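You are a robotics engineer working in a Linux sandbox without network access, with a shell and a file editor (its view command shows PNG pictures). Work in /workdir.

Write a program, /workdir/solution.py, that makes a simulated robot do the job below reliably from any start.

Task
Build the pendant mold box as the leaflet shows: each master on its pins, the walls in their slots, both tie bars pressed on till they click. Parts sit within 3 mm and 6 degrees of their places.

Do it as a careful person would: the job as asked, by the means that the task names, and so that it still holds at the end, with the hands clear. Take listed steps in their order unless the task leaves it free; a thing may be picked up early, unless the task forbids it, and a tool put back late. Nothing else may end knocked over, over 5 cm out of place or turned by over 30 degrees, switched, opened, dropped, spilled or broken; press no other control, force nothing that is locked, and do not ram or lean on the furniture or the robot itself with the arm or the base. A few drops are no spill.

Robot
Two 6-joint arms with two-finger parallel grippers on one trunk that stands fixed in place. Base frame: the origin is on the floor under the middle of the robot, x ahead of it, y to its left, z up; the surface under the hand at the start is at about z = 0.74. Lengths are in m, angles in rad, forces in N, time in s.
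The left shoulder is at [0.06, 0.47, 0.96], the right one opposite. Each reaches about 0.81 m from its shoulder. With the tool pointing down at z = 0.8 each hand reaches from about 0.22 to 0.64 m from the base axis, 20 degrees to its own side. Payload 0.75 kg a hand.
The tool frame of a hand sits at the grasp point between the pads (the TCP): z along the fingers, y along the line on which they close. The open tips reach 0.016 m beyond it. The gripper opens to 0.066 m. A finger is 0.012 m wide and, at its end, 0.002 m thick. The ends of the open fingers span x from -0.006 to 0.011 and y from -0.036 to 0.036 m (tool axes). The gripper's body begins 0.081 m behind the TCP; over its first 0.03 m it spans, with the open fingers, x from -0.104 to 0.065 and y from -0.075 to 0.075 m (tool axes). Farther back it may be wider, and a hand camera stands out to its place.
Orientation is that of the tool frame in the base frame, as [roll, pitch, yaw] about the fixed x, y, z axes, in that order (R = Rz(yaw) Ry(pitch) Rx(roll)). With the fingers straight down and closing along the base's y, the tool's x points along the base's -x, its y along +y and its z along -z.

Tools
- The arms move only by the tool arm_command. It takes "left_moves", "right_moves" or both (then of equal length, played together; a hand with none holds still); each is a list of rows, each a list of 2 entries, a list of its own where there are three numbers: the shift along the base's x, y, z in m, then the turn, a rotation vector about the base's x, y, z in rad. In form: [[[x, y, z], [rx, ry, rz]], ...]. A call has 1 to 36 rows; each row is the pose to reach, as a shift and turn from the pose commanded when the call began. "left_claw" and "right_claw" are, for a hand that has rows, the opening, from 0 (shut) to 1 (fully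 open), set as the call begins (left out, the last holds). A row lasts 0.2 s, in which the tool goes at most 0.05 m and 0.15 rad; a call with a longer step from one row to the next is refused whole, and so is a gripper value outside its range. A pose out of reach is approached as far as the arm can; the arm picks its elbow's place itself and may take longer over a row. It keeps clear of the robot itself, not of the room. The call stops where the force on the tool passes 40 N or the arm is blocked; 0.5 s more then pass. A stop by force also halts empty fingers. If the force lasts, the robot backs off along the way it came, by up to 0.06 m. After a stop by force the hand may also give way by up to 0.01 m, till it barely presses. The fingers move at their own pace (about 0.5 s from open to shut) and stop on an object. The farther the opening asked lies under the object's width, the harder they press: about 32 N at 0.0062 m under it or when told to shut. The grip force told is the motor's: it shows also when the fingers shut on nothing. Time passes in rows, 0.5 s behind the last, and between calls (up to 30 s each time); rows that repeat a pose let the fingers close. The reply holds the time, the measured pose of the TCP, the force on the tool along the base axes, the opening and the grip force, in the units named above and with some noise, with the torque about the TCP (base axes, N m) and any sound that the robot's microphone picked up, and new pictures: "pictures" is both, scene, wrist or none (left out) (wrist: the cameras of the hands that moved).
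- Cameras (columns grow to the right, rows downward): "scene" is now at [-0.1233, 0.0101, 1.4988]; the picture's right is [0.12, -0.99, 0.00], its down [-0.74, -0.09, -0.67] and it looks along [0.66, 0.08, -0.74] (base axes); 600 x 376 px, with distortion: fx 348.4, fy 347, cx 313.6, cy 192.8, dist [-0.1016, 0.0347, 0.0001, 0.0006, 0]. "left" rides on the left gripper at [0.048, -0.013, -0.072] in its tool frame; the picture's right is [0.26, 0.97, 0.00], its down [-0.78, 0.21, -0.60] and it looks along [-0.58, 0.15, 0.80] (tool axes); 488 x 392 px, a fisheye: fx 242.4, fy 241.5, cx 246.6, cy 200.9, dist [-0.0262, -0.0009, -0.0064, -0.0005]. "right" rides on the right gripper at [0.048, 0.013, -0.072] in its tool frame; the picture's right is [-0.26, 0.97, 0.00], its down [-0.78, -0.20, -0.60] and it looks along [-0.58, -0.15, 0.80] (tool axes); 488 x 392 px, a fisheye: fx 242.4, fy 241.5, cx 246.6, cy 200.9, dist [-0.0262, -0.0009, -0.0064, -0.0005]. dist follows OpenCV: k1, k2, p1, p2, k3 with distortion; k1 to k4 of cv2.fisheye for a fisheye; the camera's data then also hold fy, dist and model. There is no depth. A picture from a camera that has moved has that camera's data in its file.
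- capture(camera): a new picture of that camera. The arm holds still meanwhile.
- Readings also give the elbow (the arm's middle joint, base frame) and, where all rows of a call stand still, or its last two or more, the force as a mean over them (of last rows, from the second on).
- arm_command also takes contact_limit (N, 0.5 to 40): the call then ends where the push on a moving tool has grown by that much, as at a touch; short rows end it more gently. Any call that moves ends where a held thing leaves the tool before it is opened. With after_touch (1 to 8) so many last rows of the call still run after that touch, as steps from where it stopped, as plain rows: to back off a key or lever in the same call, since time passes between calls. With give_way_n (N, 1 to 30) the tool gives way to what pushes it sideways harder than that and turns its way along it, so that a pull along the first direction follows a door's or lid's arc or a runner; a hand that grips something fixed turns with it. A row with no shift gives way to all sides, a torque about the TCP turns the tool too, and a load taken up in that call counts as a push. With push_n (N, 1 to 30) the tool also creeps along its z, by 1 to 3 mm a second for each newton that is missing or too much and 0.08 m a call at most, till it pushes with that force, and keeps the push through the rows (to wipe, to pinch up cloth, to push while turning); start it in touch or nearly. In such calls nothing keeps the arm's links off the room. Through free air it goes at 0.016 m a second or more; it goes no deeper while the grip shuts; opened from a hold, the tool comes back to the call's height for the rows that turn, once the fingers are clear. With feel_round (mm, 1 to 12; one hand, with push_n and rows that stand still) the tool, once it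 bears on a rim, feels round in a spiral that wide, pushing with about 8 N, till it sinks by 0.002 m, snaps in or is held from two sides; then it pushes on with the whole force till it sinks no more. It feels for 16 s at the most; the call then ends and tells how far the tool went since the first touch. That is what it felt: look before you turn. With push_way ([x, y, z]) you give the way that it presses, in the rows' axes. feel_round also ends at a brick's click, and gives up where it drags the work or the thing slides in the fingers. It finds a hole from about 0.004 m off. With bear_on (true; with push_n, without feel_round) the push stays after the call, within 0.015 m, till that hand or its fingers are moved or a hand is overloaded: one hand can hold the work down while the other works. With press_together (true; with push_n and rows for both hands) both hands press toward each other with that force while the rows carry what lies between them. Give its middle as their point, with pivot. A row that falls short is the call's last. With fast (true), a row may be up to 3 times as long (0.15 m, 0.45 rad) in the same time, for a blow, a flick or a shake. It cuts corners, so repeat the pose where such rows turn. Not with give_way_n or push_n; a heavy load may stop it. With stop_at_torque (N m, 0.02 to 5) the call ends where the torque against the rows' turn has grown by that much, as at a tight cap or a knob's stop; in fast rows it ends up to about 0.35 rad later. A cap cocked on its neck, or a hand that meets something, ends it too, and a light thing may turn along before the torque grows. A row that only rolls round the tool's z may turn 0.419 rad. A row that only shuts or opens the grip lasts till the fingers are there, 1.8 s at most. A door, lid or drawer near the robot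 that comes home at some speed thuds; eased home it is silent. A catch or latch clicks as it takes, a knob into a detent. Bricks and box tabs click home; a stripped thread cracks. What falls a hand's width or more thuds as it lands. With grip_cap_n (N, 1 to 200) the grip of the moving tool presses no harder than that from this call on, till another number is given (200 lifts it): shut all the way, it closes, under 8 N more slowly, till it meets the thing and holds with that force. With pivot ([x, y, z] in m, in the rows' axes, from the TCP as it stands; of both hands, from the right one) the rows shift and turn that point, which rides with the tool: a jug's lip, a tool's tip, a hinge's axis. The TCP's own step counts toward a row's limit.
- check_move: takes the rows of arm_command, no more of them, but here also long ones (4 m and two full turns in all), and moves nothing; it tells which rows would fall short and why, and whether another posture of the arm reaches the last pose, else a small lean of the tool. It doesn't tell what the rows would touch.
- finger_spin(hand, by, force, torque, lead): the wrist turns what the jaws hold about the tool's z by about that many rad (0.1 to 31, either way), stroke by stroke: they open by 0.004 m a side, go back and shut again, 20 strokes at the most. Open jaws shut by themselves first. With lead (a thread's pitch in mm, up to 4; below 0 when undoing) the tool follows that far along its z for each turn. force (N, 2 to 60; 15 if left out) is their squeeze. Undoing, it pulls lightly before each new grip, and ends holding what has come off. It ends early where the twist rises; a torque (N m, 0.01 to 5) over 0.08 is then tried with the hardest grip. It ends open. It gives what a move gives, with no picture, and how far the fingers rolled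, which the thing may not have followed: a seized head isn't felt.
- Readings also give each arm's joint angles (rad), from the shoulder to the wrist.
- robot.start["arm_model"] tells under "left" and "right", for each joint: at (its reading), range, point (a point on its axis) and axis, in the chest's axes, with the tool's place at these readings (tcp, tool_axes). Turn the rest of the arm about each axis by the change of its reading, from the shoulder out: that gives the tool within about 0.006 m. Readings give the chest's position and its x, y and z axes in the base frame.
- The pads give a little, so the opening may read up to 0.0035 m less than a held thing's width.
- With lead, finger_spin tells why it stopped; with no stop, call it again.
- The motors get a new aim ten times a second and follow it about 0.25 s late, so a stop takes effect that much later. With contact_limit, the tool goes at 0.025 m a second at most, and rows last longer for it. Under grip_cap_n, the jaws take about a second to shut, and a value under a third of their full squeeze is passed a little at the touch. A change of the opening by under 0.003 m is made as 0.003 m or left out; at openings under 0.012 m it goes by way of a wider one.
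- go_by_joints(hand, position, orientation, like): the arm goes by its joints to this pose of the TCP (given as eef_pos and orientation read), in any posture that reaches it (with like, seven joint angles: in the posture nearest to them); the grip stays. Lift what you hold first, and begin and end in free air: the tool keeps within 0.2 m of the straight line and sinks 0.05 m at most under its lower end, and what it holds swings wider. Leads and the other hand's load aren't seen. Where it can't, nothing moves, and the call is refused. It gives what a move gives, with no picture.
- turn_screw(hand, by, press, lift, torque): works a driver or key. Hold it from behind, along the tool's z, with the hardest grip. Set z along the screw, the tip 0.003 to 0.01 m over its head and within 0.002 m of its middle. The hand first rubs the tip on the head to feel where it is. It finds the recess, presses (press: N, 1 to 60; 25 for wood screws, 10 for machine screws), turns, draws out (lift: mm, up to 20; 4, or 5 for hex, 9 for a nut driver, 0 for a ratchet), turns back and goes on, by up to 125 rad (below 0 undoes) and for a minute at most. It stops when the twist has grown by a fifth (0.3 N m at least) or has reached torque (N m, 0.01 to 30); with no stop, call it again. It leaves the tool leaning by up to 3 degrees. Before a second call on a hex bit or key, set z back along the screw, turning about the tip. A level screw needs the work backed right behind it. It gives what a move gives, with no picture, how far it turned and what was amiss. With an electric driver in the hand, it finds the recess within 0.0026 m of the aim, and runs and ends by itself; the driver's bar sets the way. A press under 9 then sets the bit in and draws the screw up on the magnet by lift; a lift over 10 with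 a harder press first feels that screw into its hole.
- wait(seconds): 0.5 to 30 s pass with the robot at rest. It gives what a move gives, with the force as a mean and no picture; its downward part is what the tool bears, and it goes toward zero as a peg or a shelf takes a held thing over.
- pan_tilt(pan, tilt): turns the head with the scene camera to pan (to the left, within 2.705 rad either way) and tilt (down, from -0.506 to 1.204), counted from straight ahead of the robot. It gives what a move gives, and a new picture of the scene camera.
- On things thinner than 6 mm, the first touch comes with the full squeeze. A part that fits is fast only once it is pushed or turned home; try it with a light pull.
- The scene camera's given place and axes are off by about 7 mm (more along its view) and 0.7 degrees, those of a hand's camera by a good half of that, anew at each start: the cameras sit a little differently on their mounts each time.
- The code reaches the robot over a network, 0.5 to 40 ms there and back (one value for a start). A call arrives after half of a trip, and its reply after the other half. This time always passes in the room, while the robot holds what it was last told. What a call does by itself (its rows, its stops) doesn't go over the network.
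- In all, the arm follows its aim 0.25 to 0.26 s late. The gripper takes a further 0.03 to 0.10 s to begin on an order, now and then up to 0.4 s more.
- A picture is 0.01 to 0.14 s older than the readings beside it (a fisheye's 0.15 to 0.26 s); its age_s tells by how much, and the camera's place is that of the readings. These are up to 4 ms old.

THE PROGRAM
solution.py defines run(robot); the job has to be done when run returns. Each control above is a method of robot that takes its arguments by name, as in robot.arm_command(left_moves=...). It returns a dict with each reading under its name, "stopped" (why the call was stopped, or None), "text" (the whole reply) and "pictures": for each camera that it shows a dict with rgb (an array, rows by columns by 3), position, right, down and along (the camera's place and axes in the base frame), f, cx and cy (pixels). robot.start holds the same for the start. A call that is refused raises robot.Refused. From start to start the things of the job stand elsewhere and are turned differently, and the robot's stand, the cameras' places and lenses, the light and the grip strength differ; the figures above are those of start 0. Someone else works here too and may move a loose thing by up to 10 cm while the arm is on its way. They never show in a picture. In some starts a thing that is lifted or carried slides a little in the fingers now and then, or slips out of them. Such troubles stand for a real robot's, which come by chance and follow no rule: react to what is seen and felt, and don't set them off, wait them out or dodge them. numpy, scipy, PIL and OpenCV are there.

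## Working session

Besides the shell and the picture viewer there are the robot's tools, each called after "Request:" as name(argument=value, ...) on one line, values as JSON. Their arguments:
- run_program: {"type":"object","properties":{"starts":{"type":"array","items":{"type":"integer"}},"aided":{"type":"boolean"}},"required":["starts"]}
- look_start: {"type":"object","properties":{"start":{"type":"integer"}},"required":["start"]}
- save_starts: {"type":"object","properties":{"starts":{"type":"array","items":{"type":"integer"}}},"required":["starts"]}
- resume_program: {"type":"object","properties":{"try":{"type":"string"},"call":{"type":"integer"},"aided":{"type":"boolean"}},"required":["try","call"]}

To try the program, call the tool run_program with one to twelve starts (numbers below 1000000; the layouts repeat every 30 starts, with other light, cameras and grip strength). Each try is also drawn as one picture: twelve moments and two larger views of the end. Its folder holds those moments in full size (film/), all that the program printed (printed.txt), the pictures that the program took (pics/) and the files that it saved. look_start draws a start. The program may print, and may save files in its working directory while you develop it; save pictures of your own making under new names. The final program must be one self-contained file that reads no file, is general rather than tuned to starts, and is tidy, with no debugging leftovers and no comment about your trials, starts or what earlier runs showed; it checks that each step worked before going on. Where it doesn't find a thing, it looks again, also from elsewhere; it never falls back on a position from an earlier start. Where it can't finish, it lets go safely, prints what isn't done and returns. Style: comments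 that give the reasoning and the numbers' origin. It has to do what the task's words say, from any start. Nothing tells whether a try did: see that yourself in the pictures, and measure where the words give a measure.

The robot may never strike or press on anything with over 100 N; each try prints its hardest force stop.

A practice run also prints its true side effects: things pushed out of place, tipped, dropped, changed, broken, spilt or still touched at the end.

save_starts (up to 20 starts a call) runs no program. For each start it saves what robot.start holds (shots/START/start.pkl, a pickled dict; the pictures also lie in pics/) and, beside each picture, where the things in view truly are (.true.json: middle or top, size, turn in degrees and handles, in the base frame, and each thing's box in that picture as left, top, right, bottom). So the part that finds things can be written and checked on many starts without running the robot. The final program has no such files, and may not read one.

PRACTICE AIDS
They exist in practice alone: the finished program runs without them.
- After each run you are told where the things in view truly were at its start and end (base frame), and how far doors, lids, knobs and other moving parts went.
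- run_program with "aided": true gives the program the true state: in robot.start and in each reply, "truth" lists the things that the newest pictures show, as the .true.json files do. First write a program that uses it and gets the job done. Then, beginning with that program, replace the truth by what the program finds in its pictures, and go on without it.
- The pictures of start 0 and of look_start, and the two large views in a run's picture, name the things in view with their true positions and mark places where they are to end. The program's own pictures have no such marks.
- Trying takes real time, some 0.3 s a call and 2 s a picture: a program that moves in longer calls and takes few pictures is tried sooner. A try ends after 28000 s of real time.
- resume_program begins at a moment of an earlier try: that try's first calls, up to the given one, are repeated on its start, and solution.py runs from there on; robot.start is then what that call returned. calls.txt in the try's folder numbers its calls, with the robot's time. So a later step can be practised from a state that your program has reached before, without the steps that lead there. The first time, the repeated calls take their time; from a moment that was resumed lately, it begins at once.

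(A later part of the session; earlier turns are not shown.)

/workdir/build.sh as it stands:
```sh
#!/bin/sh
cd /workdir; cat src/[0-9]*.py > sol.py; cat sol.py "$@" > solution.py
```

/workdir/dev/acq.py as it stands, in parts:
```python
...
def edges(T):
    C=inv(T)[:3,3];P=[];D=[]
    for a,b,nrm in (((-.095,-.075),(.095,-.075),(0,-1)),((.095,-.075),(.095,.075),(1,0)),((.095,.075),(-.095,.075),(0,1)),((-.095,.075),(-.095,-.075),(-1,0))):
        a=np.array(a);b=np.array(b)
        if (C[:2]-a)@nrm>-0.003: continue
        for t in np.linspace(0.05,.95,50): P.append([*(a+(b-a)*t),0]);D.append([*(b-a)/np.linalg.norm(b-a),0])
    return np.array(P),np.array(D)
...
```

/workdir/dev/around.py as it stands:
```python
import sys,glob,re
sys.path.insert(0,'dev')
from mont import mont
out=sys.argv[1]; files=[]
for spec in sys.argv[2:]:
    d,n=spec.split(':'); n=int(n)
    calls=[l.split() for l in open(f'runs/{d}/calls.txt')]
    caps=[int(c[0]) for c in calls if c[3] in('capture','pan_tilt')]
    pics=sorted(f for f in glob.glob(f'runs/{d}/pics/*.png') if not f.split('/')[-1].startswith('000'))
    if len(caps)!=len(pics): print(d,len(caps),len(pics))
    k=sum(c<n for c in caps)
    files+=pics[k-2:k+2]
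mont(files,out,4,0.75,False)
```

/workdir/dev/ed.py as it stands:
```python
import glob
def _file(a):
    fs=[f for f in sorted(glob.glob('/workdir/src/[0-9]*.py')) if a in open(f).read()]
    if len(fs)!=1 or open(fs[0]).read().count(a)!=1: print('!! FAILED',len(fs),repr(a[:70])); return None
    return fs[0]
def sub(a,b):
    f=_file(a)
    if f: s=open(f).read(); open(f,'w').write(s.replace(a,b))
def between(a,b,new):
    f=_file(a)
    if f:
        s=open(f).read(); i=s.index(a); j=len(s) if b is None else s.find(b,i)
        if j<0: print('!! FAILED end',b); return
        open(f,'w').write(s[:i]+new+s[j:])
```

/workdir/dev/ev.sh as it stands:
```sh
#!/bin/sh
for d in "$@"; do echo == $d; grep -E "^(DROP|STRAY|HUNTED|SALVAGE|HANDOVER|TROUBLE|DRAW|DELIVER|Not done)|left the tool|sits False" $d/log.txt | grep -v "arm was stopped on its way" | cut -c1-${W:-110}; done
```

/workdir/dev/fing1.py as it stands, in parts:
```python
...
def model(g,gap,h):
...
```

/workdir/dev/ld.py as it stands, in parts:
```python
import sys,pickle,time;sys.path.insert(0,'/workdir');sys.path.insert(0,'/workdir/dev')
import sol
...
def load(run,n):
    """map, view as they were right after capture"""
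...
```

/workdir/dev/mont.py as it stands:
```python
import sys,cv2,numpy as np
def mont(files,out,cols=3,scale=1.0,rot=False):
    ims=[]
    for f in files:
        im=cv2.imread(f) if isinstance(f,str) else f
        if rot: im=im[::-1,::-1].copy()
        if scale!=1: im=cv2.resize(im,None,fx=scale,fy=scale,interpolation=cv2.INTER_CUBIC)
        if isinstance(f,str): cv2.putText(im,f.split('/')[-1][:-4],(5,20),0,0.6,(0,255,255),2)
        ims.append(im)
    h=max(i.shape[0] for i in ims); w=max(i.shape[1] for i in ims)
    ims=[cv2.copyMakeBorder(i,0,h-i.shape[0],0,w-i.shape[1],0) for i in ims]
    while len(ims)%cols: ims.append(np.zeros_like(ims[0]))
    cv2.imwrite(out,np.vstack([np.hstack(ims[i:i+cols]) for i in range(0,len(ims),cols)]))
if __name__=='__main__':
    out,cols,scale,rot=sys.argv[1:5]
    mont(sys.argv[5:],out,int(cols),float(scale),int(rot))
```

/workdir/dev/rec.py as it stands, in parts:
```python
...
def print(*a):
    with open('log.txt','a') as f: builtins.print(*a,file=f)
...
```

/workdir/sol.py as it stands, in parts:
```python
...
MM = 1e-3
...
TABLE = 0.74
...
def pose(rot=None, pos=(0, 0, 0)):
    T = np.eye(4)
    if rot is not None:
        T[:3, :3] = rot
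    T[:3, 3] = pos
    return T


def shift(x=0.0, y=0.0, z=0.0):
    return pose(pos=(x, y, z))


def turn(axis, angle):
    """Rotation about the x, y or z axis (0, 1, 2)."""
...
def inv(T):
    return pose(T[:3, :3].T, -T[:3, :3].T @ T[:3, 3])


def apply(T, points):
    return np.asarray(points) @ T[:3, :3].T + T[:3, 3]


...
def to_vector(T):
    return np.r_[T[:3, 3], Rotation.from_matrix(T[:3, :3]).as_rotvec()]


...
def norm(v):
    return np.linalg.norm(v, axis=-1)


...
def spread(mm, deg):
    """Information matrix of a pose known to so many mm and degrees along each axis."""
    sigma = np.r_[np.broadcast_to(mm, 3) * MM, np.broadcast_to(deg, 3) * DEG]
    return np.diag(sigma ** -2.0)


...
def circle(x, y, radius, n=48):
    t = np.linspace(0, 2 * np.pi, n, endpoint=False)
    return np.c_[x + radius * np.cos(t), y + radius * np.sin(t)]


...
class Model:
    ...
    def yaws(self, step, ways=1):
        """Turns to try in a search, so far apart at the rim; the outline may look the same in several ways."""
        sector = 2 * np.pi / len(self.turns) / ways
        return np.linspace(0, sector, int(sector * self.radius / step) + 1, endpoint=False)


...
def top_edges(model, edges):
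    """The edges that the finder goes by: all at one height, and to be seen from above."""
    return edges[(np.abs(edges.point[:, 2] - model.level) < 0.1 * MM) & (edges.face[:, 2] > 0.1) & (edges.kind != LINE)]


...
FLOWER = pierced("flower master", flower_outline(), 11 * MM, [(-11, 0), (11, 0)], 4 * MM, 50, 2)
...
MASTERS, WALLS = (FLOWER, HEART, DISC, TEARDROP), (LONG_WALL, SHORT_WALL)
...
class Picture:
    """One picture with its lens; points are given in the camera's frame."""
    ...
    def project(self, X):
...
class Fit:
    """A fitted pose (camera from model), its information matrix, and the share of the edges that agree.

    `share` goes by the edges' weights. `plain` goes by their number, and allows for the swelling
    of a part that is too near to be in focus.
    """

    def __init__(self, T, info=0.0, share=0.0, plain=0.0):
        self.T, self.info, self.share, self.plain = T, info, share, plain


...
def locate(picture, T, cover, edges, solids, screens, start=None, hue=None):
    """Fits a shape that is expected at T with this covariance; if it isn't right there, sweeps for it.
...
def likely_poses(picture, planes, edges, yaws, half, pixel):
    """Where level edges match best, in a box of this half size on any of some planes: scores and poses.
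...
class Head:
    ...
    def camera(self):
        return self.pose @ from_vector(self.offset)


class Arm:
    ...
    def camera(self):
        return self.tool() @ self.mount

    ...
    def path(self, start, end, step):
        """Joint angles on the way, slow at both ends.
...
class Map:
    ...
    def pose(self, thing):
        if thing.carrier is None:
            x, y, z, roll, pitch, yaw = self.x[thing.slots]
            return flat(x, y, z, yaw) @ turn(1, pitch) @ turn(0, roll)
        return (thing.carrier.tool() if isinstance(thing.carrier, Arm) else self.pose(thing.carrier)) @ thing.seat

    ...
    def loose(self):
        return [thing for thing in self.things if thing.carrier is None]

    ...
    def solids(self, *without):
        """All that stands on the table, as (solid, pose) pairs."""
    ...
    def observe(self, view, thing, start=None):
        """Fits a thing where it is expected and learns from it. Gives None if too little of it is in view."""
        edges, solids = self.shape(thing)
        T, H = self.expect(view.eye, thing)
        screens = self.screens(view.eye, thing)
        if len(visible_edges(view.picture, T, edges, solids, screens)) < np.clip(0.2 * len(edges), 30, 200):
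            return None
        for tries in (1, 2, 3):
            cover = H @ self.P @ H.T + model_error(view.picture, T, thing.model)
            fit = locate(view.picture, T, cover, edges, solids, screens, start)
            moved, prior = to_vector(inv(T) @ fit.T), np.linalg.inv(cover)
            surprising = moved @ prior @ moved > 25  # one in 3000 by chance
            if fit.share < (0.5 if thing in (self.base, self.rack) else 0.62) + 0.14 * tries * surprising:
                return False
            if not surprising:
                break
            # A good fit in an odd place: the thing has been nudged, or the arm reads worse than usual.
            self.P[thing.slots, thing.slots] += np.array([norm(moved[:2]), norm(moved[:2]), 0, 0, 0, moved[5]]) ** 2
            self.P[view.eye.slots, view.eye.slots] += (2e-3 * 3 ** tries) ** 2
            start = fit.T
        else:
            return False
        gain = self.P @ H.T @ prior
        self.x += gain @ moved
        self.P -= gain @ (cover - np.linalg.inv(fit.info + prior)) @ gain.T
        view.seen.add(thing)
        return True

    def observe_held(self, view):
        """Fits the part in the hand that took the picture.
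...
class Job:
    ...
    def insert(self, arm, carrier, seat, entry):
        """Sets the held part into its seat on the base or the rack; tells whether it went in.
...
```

View /workdir/runs/039_start462/film.png

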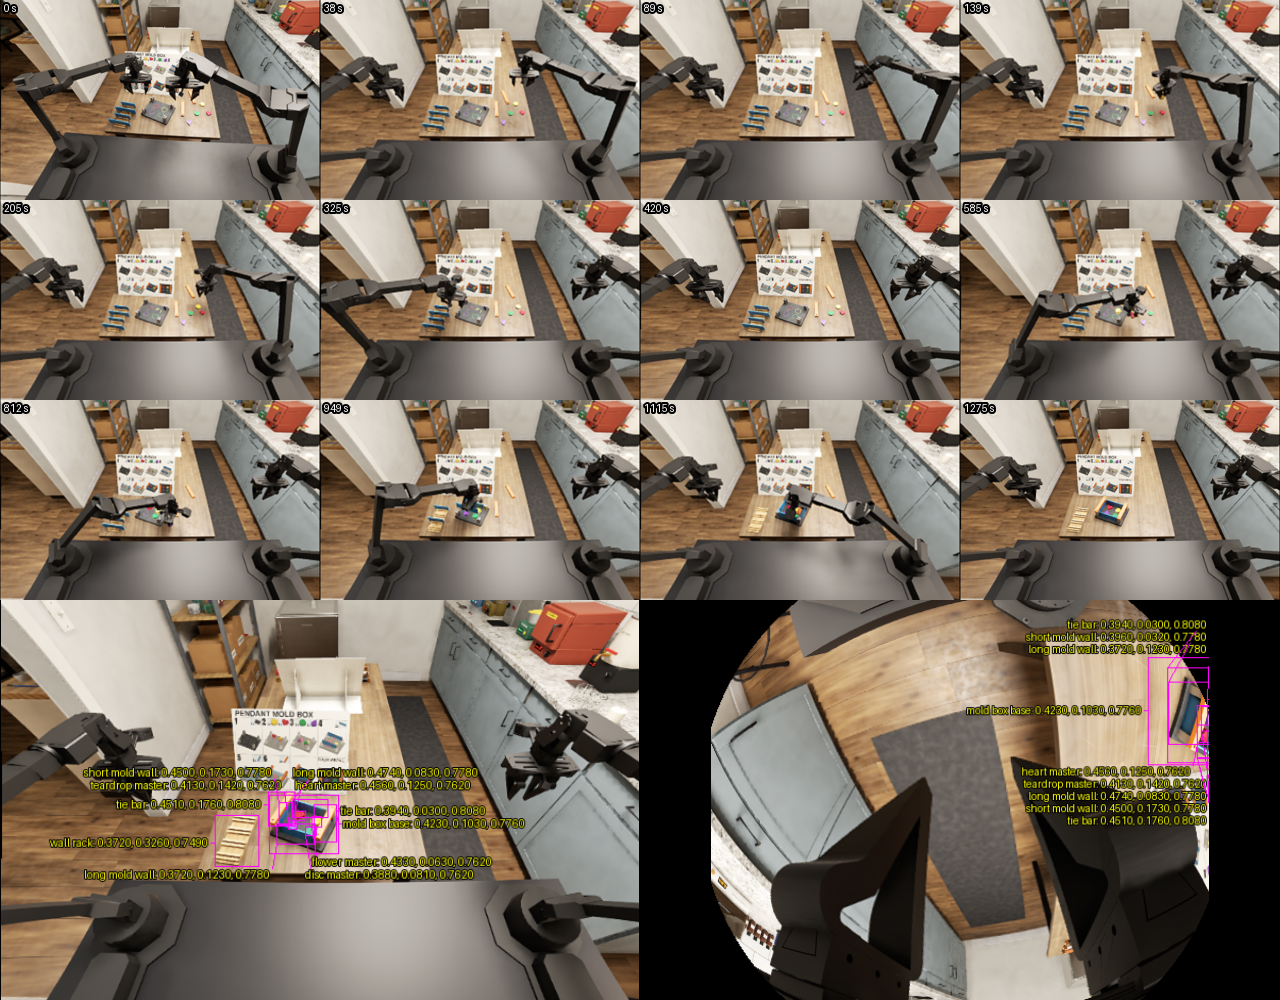

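View /workdir/v/m1.png

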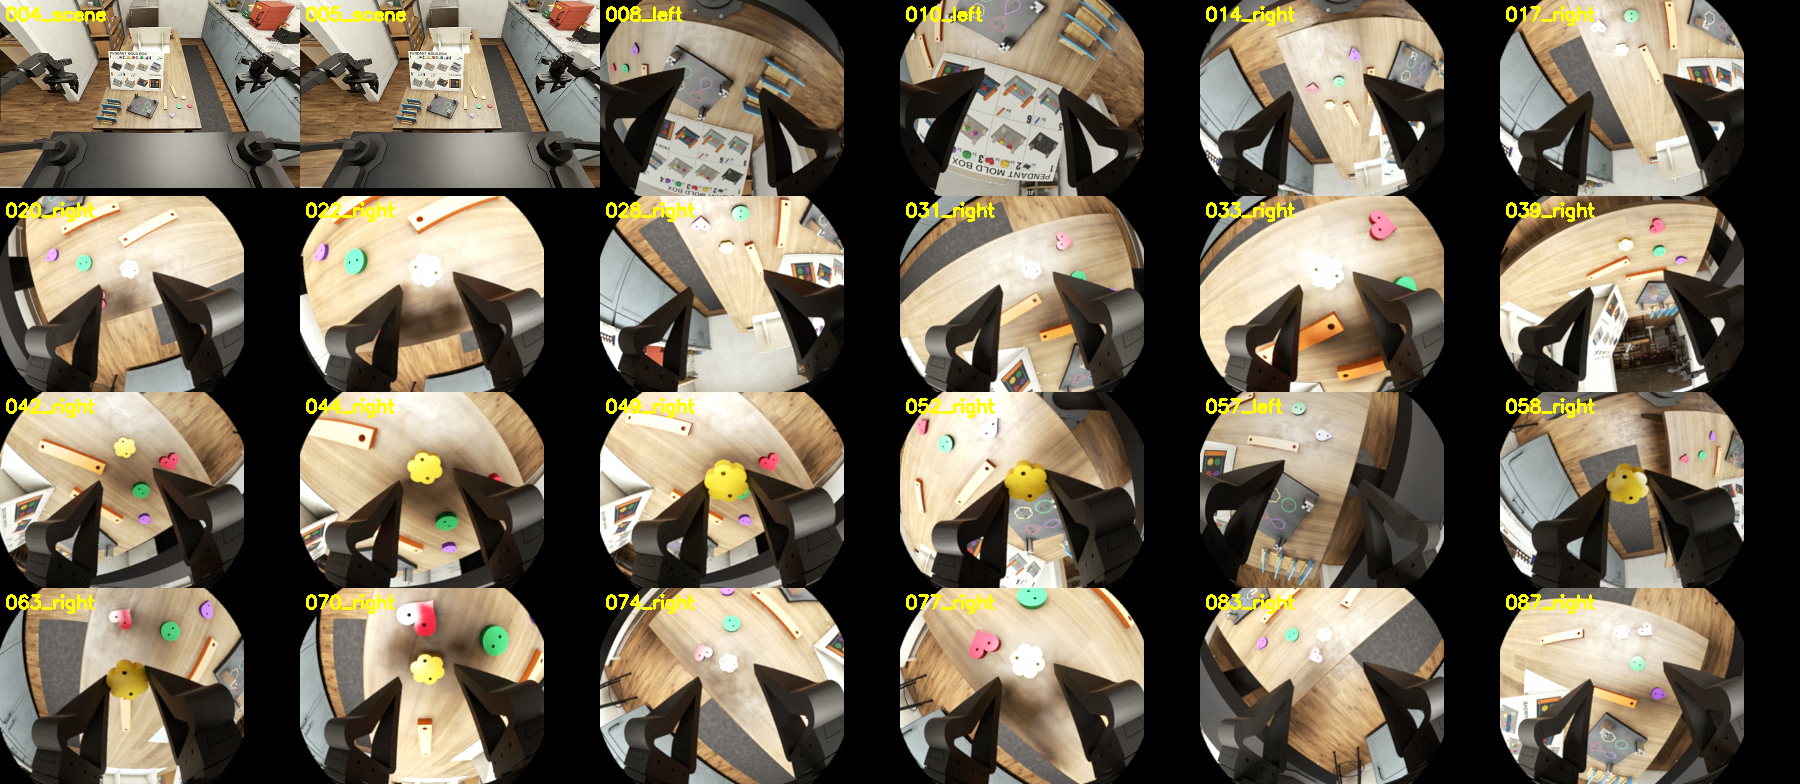

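```bash
cd /workdir; grep -ho "LOST [a-z ]*sh[0-9.]* m[0-9]*" runs/03[4-8]_*/log.txt | sort | awk '{printf "%s %s %s; ",$2,$(NF-1),$NF}'; echo; python3 - <<'E'
import cv2,numpy as np
ims=[cv2.resize(cv2.imread('runs/039_start462/pics/%03d_right.png'%n)[85:225,180:320],None,fx=3,fy=3,interpolation=cv2.INTER_CUBIC) for n in (22,33,77)]
cv2.imwrite('v/m1.png',np.hstack(ims))
E
./build.sh dev/rec.py
```

```text
base sh0.22 m4; base sh0.47 m17; base sh0.48 m77; disc sh0.02 m2; disc sh0.06 m19; disc sh0.07 m11; falle sh0.57 m14; falle sh0.84 m26; flowe sh0.38 m3; flowe sh0.56 m3; flowe sh0.57 m1; flowe sh0.60 m0; heart sh0.08 m2; heart sh0.35 m5; long sh0.22 m3; long sh0.29 m7; long sh0.34 m26; long sh0.54 m6; long sh0.58 m1; long sh0.58 m13; rack sh0.26 m9; rack sh0.32 m4; rack sh0.41 m8; rack sh0.43 m14; rack sh0.49 m8; rack sh0.54 m50; rack sh0.66 m26; short sh0.53 m11; short sh0.72 m33; tie sh0.03 m4; tie sh0.59 m2; tie sh0.61 m10; tie sh0.62 m18; tie sh0.65 m33; 
```

View /workdir/v/m1.png

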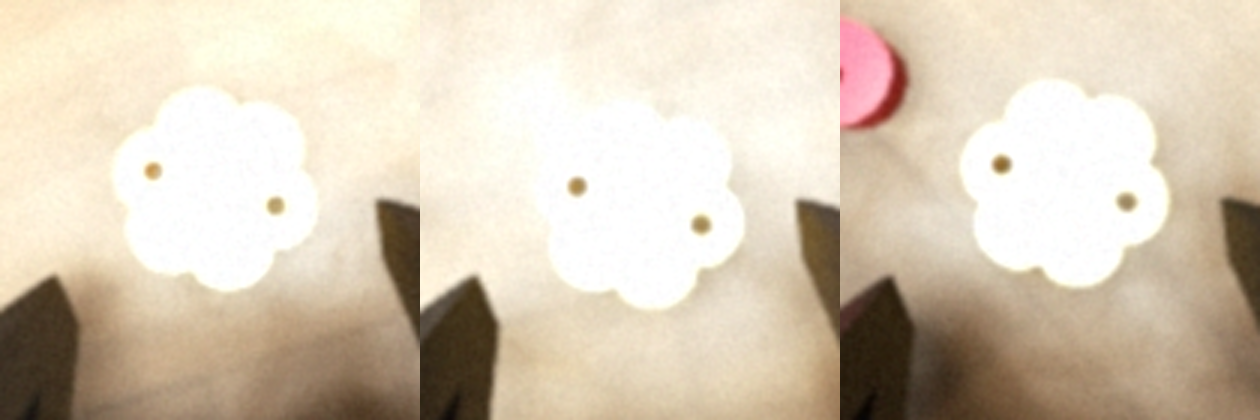

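Request:
run_program(starts=[462,463])

```text
start 462: the program ran to its end; ended at 808 s after 411 calls; force stops 0; side effects: none; picture: runs/040_start462/film.png
truly, at the start (base frame, m): mold box base middle [0.423, 0.103, 0.776], turned -111.0 degrees; heart master middle [0.422, -0.236, 0.746], turned -112.0 degrees; flower master middle [0.503, -0.201, 0.746], turned -35.0 degrees; teardrop master middle [0.344, -0.102, 0.746], turned 96.0 degrees; disc master middle [0.421, -0.156, 0.746], turned -102.0 degrees; long mold wall middle [0.302, 0.336, 0.77], turned -98.0 degrees; short mold wall middle [0.351, 0.329, 0.77], turned -98.0 degrees; long mold wall middle [0.401, 0.322, 0.77], turned -98.0 degrees; short mold wall middle [0.45, 0.315, 0.77], turned -98.0 degrees; tie bar middle [0.572, -0.13, 0.747], turned -76.0 degrees; tie bar middle [0.461, -0.061, 0.747], turned 89.0 degrees; wall rack middle [0.376, 0.325, 0.749], turned -98.0 degrees; pendant mold box leaflet middle [0.679, 0.161, 0.873], turned -94.0 degrees
truly, at the end (base frame, m): mold box base middle [0.423, 0.103, 0.776], turned -111.0 degrees; heart master middle [0.456, 0.125, 0.762], turned -111.0 degrees; flower master middle [0.433, 0.064, 0.762], turned -111.0 degrees; teardrop master middle [0.413, 0.142, 0.762], turned -111.0 degrees; disc master middle [0.388, 0.081, 0.762], turned 68.0 degrees; long mold wall middle [0.372, 0.122, 0.778], turned -111.0 degrees; short mold wall middle [0.45, 0.172, 0.778], turned 159.0 degrees; long mold wall middle [0.474, 0.082, 0.778], turned 69.0 degrees; short mold wall middle [0.396, 0.032, 0.778], turned 159.0 degrees; tie bar middle [0.451, 0.175, 0.808], turned 69.0 degrees; tie bar middle [0.394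, 0.03, 0.808], turned 69.0 degrees; wall rack middle [0.372, 0.326, 0.749], turned -98.0 degrees
END placed 10 latched 2 calls 411 looks 112 real 746s cpu 131s

start 463: the program ran to its end; ended at 846 s after 448 calls; force stops 0; side effects: none; picture: runs/040_start463/film.png
truly, at the start (base frame, m): mold box base middle [0.528, 0.101, 0.776], turned 67.0 degrees; heart master middle [0.294, 0.016, 0.746], turned 103.0 degrees; flower master middle [0.583, -0.146, 0.745], turned 141.0 degrees; teardrop master middle [0.306, -0.089, 0.746], turned 23.0 degrees; disc master middle [0.366, 0.025, 0.746], turned 103.0 degrees; long mold wall middle [0.303, 0.322, 0.77], turned -96.0 degrees; short mold wall middle [0.353, 0.317, 0.77], turned -96.0 degrees; long mold wall middle [0.403, 0.312, 0.77], turned -96.0 degrees; short mold wall middle [0.452, 0.306, 0.77], turned -96.0 degrees; tie bar middle [0.578, -0.074, 0.747], turned 101.0 degrees; tie bar middle [0.374, -0.208, 0.747], turned 104.0 degrees; wall rack middle [0.378, 0.314, 0.749], turned -96.0 degrees; pendant mold box leaflet middle [0.777, 0.023, 0.873], turned -85.0 degrees
truly, at the end (base frame, m): mold box base middle [0.485, 0.128, 0.776], turned 86.0 degrees; heart master middle [0.46, 0.096, 0.762], turned 86.0 degrees; flower master middle [0.464, 0.162, 0.762], turned 86.0 degrees; teardrop master middle [0.507, 0.093, 0.762], turned 86.0 degrees; disc master middle [0.511, 0.159, 0.762], turned 87.0 degrees; long mold wall middle [0.431, 0.132, 0.778], turned 86.0 degrees; short mold wall middle [0.49, 0.203, 0.778], turned 176.0 degrees; long mold wall middle [0.54, 0.124, 0.778], turned 86.0 degrees; short mold wall middle [0.481, 0.053, 0.778], turned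 176.0 degrees; tie bar middle [0.49, 0.206, 0.808], turned 86.0 degrees; tie bar middle [0.48, 0.05, 0.808], turned -94.0 degrees; wall rack middle [0.374, 0.315, 0.749], turned -96.0 degrees
END placed 10 latched 2 calls 448 looks 120 real 778s cpu 126s
```

```bash
cd /workdir; W=110 dev/ev.sh runs/040_*; cat > /tmp/t3.py <<'E'
import sys,glob,re;sys.path.insert(0,'/workdir/dev')
from ld import *
F=[]
_l=sol.locate
def loc(*a,**k):
    f=_l(*a,**k);F.append((a,f));return f
sol.locate=loc
ims=[]
for d in sorted(glob.glob('runs/03[4-8]_*')+glob.glob('runs/040_*')):
    if not glob.glob(d+'/look001.pkl'): continue
    for l in open(d+'/log.txt'):
        g=re.match(r'  L(\d+)\[.*LOST (flowe|heart|disc|teard|tie)',l)
        if not g: continue
        m,v=load(d[5:],int(g[1]))
        if v.eye.held: m.observe_held(v)
        for t in m.loose():
            if t.known and norm(m.pose(t)[:3,3]-v.eye.camera()[:3,3])<.45 and t is not m.leaflet:
                F.clear();r=m.observe(v,t)
                if r is False and t.model.hue is not None:
                    a,f=F[-1];dd=to_vector(inv(a[1])@f.T)
                    print(len(ims),d[5:],g[1],t.model.name,'sh %.2f plain %.2f m %.0f dist %.2f'%(f.share,f.plain,dd@np.linalg.inv(a[2])@dd,norm(f.T[:3,3])))
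                    im=cv2.resize(v.picture.rgb[...,::-1],None,fx=2,fy=2)
                    for u in v.picture.project(apply(f.T,t.model.edges.point[t.model.edges.point[:,2]>1e-3]))[::2]: cv2.circle(im,tuple(int(x) for x in u*2+.5),1,(255,0,0),-1)
                    c=v.picture.project(f.T[:3,3])*2;im=cv2.getRectSubPix(im,(220,220),tuple(map(float,c)));cv2.putText(im,str(len(ims)),(3,18),0,.6,(0,0,255),2);ims.append(im)
while len(ims)%6: ims.append(ims[0]*0)
cv2.imwrite('v/m1.png',np.vstack([np.hstack(ims[k:k+6]) for k in range(0,len(ims),6)]))
E
python3 /tmp/t3.py
```

```text
== runs/040_start462
== runs/040_start463
0 034_start403 133 tie bar sh 0.65 plain 0.66 m 33 dist 0.21
1 035_start413 51 tie bar sh 0.59 plain 0.60 m 2 dist 0.27
2 035_start413 51 long wall sh 0.22 plain 0.20 m 3 dist 0.15
3 035_start413 52 tie bar sh 0.03 plain 0.03 m 4 dist 0.33
4 035_start417 10 flower master sh 0.56 plain 0.93 m 3 dist 0.12
5 037_start425 4 flower master sh 0.38 plain 0.36 m 3 dist 0.33
6 037_start425 4 heart master sh 0.35 plain 0.34 m 5 dist 0.36
7 037_start435 24 heart master sh 0.08 plain 0.07 m 2 dist 0.13
8 037_start435 96 tie bar sh 0.61 plain 0.68 m 10 dist 0.08
9 037_start436 28 disc master sh 0.02 plain 0.02 m 2 dist 0.13
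10 038_start444 26 disc master sh 0.06 plain 0.04 m 19 dist 0.12
11 038_start447 10 flower master sh 0.59 plain 0.98 m 1 dist 0.13
12 038_start450 13 flower master sh 0.57 plain 0.99 m 1 dist 0.13
13 038_start450 47 disc master sh 0.07 plain 0.06 m 11 dist 0.12
```

View /workdir/v/m1.png

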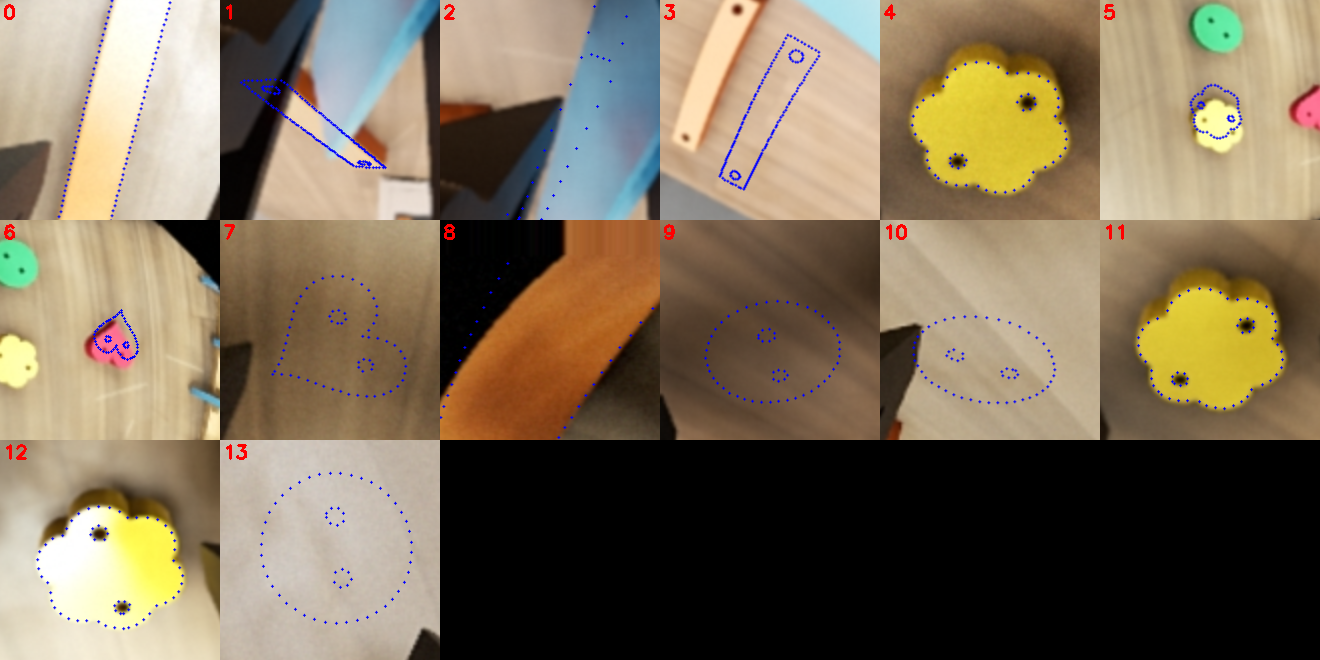

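```bash
cd /workdir; python3 - <<'E'
import sys;sys.path.insert(0,'dev')
from ed import sub
sub("""            if fit.share < (0.5 if thing in (self.base, self.rack) else 0.62) + 0.14 * tries * surprising:
""","""            share = max(fit.share, fit.plain) if thing.model in MASTERS else fit.share
            if share < (0.5 if thing in (self.base, self.rack) else 0.62) + 0.14 * tries * surprising:
""")
sub("""    `share` goes by the edges' weights. `plain` goes by their number, and allows for the swelling
    of a part that is too near to be in focus.
""","""    `share` goes by the edges' weights. `plain` goes by their number, and allows for the swelling
    of a part that glares or is too near to be in focus.
""")
E
./build.sh; cat > /tmp/t4.py <<'E'
import sys,glob,re,json;sys.path.insert(0,'/workdir/dev')
from ld import *
ims=[]
for n,xy in ((20,(.503,-.201)),(22,(.503,-.201)),(31,(.503,-.201)),(33,(.503,-.201)),(74,None),(77,None),(83,None),(87,None),(90,None),(92,None),(101,None),(104,None)):
    f='runs/039_start462/pics/%03d_right'%n
    j=json.load(open(f+'.json'));j=j.get('camera',j) if isinstance(j.get('camera'),dict) else j
    j['rgb']=cv2.imread(f+'.png')[...,::-1];j.setdefault('f',j.get('fx'));P=Picture(j)
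    sol_=[(FLOWER.solids[0],np.eye(4))];best=None
    c=P.pose[:3,3]+P.pose[:3,2]*(P.pose[2,3]-TABLE)/-P.pose[2,2]
    lv=top_edges(FLOWER,FLOWER.edges)
    L=sorted(likely_poses(P,[inv(P.pose)@shift(c[0],c[1],TABLE+z) for z in(-.01,0,.01)],lv,FLOWER.yaws(3*MM),(.12,.12),1.5*MM),key=lambda e:-e[0])[:8]
    fits=[locate(P,T@turn(2,k*np.pi/3),np.linalg.inv(spread([2,2,4],[1.5,1.5,3])),FLOWER.edges,sol_,[]) for _,T in L for k in range(3)]
    if not fits: continue
    b=max(fits,key=lambda f:f.share+f.plain);print(n,'sh %.2f plain %.2f dist %.2f'%(b.share,b.plain,norm(b.T[:3,3])))
    im=cv2.resize(P.rgb[...,::-1],None,fx=2,fy=2)
    for u in P.project(apply(b.T,lv.point))[::2]: cv2.circle(im,tuple(int(x) for x in u*2+.5),1,(255,0,0),-1)
    im=cv2.getRectSubPix(im,(220,220),tuple(map(float,P.project(b.T[:3,3])*2)));cv2.putText(im,str(n),(3,18),0,.6,(0,0,255),2);ims.append(im)
while len(ims)%6: ims.append(ims[0]*0)
cv2.imwrite('v/m1.png',np.vstack([np.hstack(ims[k:k+6]) for k in range(0,len(ims),6)]))
E
python3 /tmp/t4.py
```

```text
20 sh 0.89 plain 0.98 dist 0.23
22 sh 0.51 plain 0.98 dist 0.14
31 sh 0.81 plain 0.88 dist 0.24
33 sh 0.57 plain 0.72 dist 0.13
74 sh 0.82 plain 0.94 dist 0.24
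77 sh 0.68 plain 0.93 dist 0.13
83 sh 0.87 plain 0.89 dist 0.29
87 sh 0.50 plain 0.56 dist 0.30
90 sh 0.97 plain 0.93 dist 0.21
92 sh 0.74 plain 0.95 dist 0.14
101 sh 0.98 plain 1.00 dist 0.24
104 sh 0.57 plain 0.81 dist 0.13
```

View /workdir/v/m1.png

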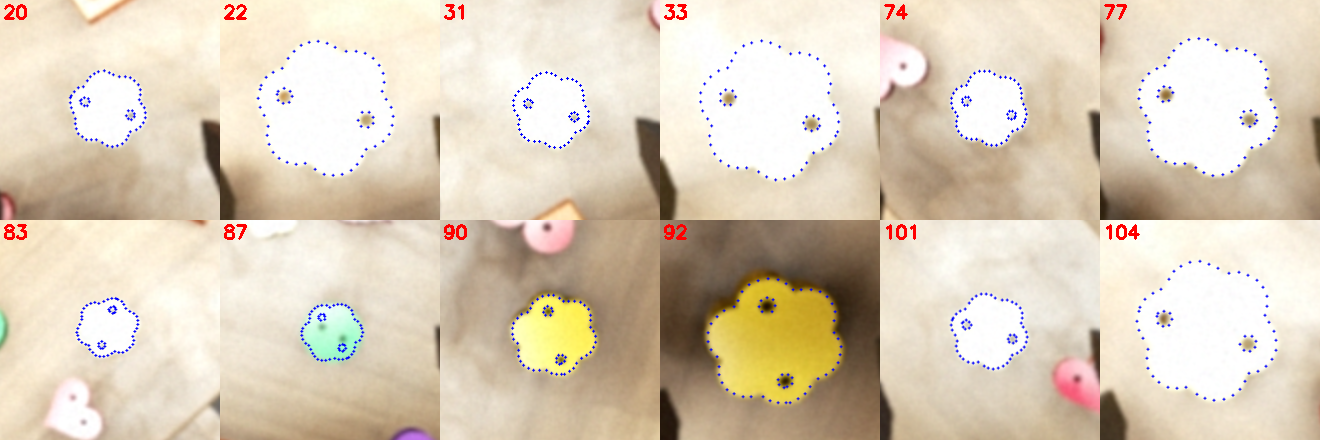

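```bash
cd /workdir; sed -i 's/4,0.75,False/4,0.6,False/' dev/around.py; python3 dev/around.py v/m1.png 039_start452:412 039_start455:311 039_start455:384 039_start459:100 >/dev/null; python3 dev/around.py v/m2.png 039_start460:249 039_start463:221 039_start463:241 039_start463:435 039_start462:196 > /dev/null
```

```text
(no output)
```

View /workdir/v/m1.png

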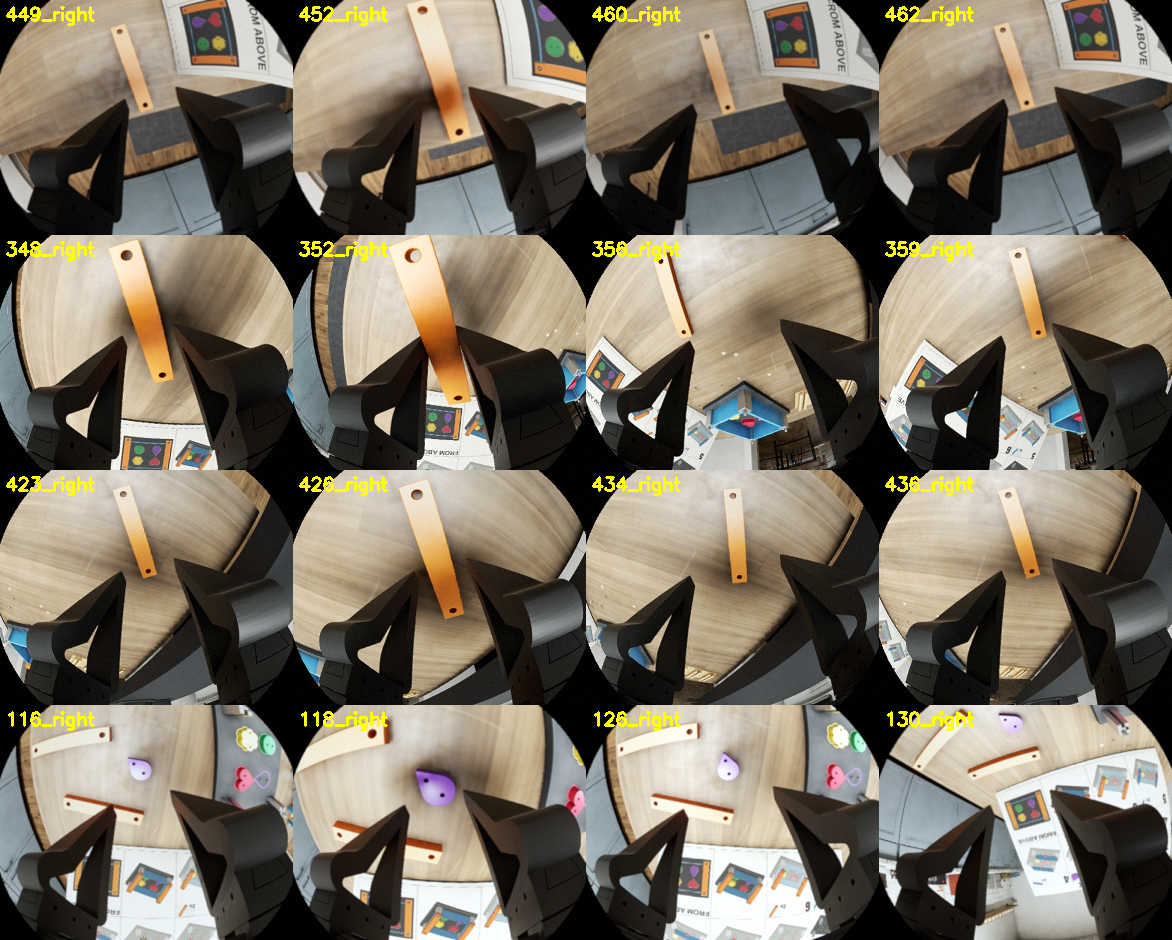

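View /workdir/v/m2.png

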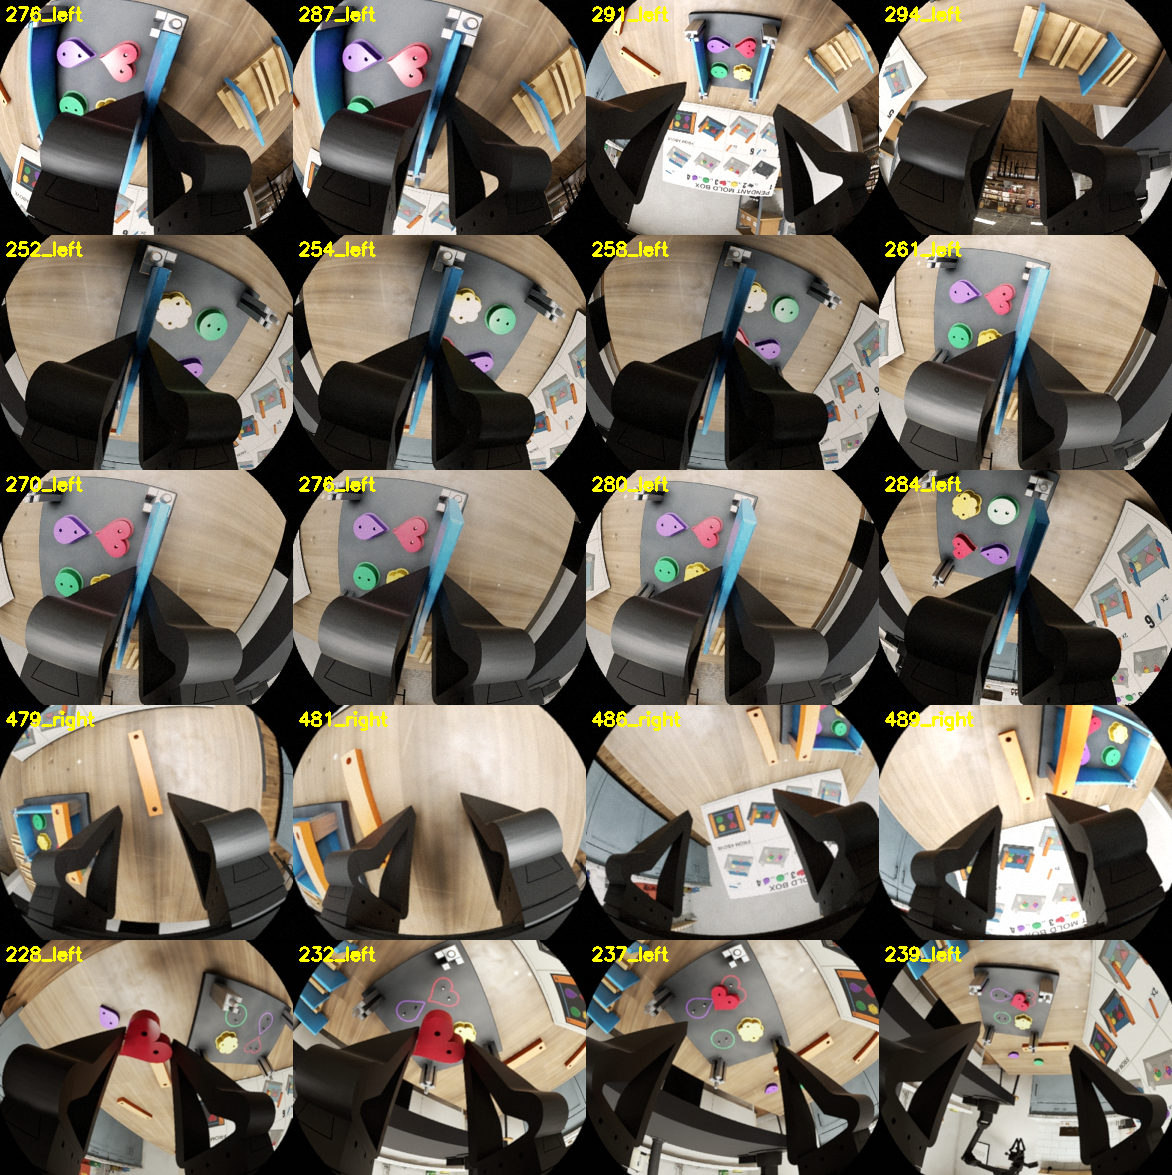

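```bash
cd /workdir; ./build.sh; cp solution.py final_041.py; diff final_039.py solution.py; awk 'length>120' solution.py | wc -l; md5sum solution.py
```

```text
547c547
<     of a part that is too near to be in focus.
---
>     of a part that glares or is too near to be in focus.
1064c1064,1065
<             if fit.share < (0.5 if thing in (self.base, self.rack) else 0.62) + 0.14 * tries * surprising:
---
>             share = max(fit.share, fit.plain) if thing.model in MASTERS else fit.share
>             if share < (0.5 if thing in (self.base, self.rack) else 0.62) + 0.14 * tries * surprising:
0
3ca1e4f24893e76bd0f70a07220260dc  solution.py
```

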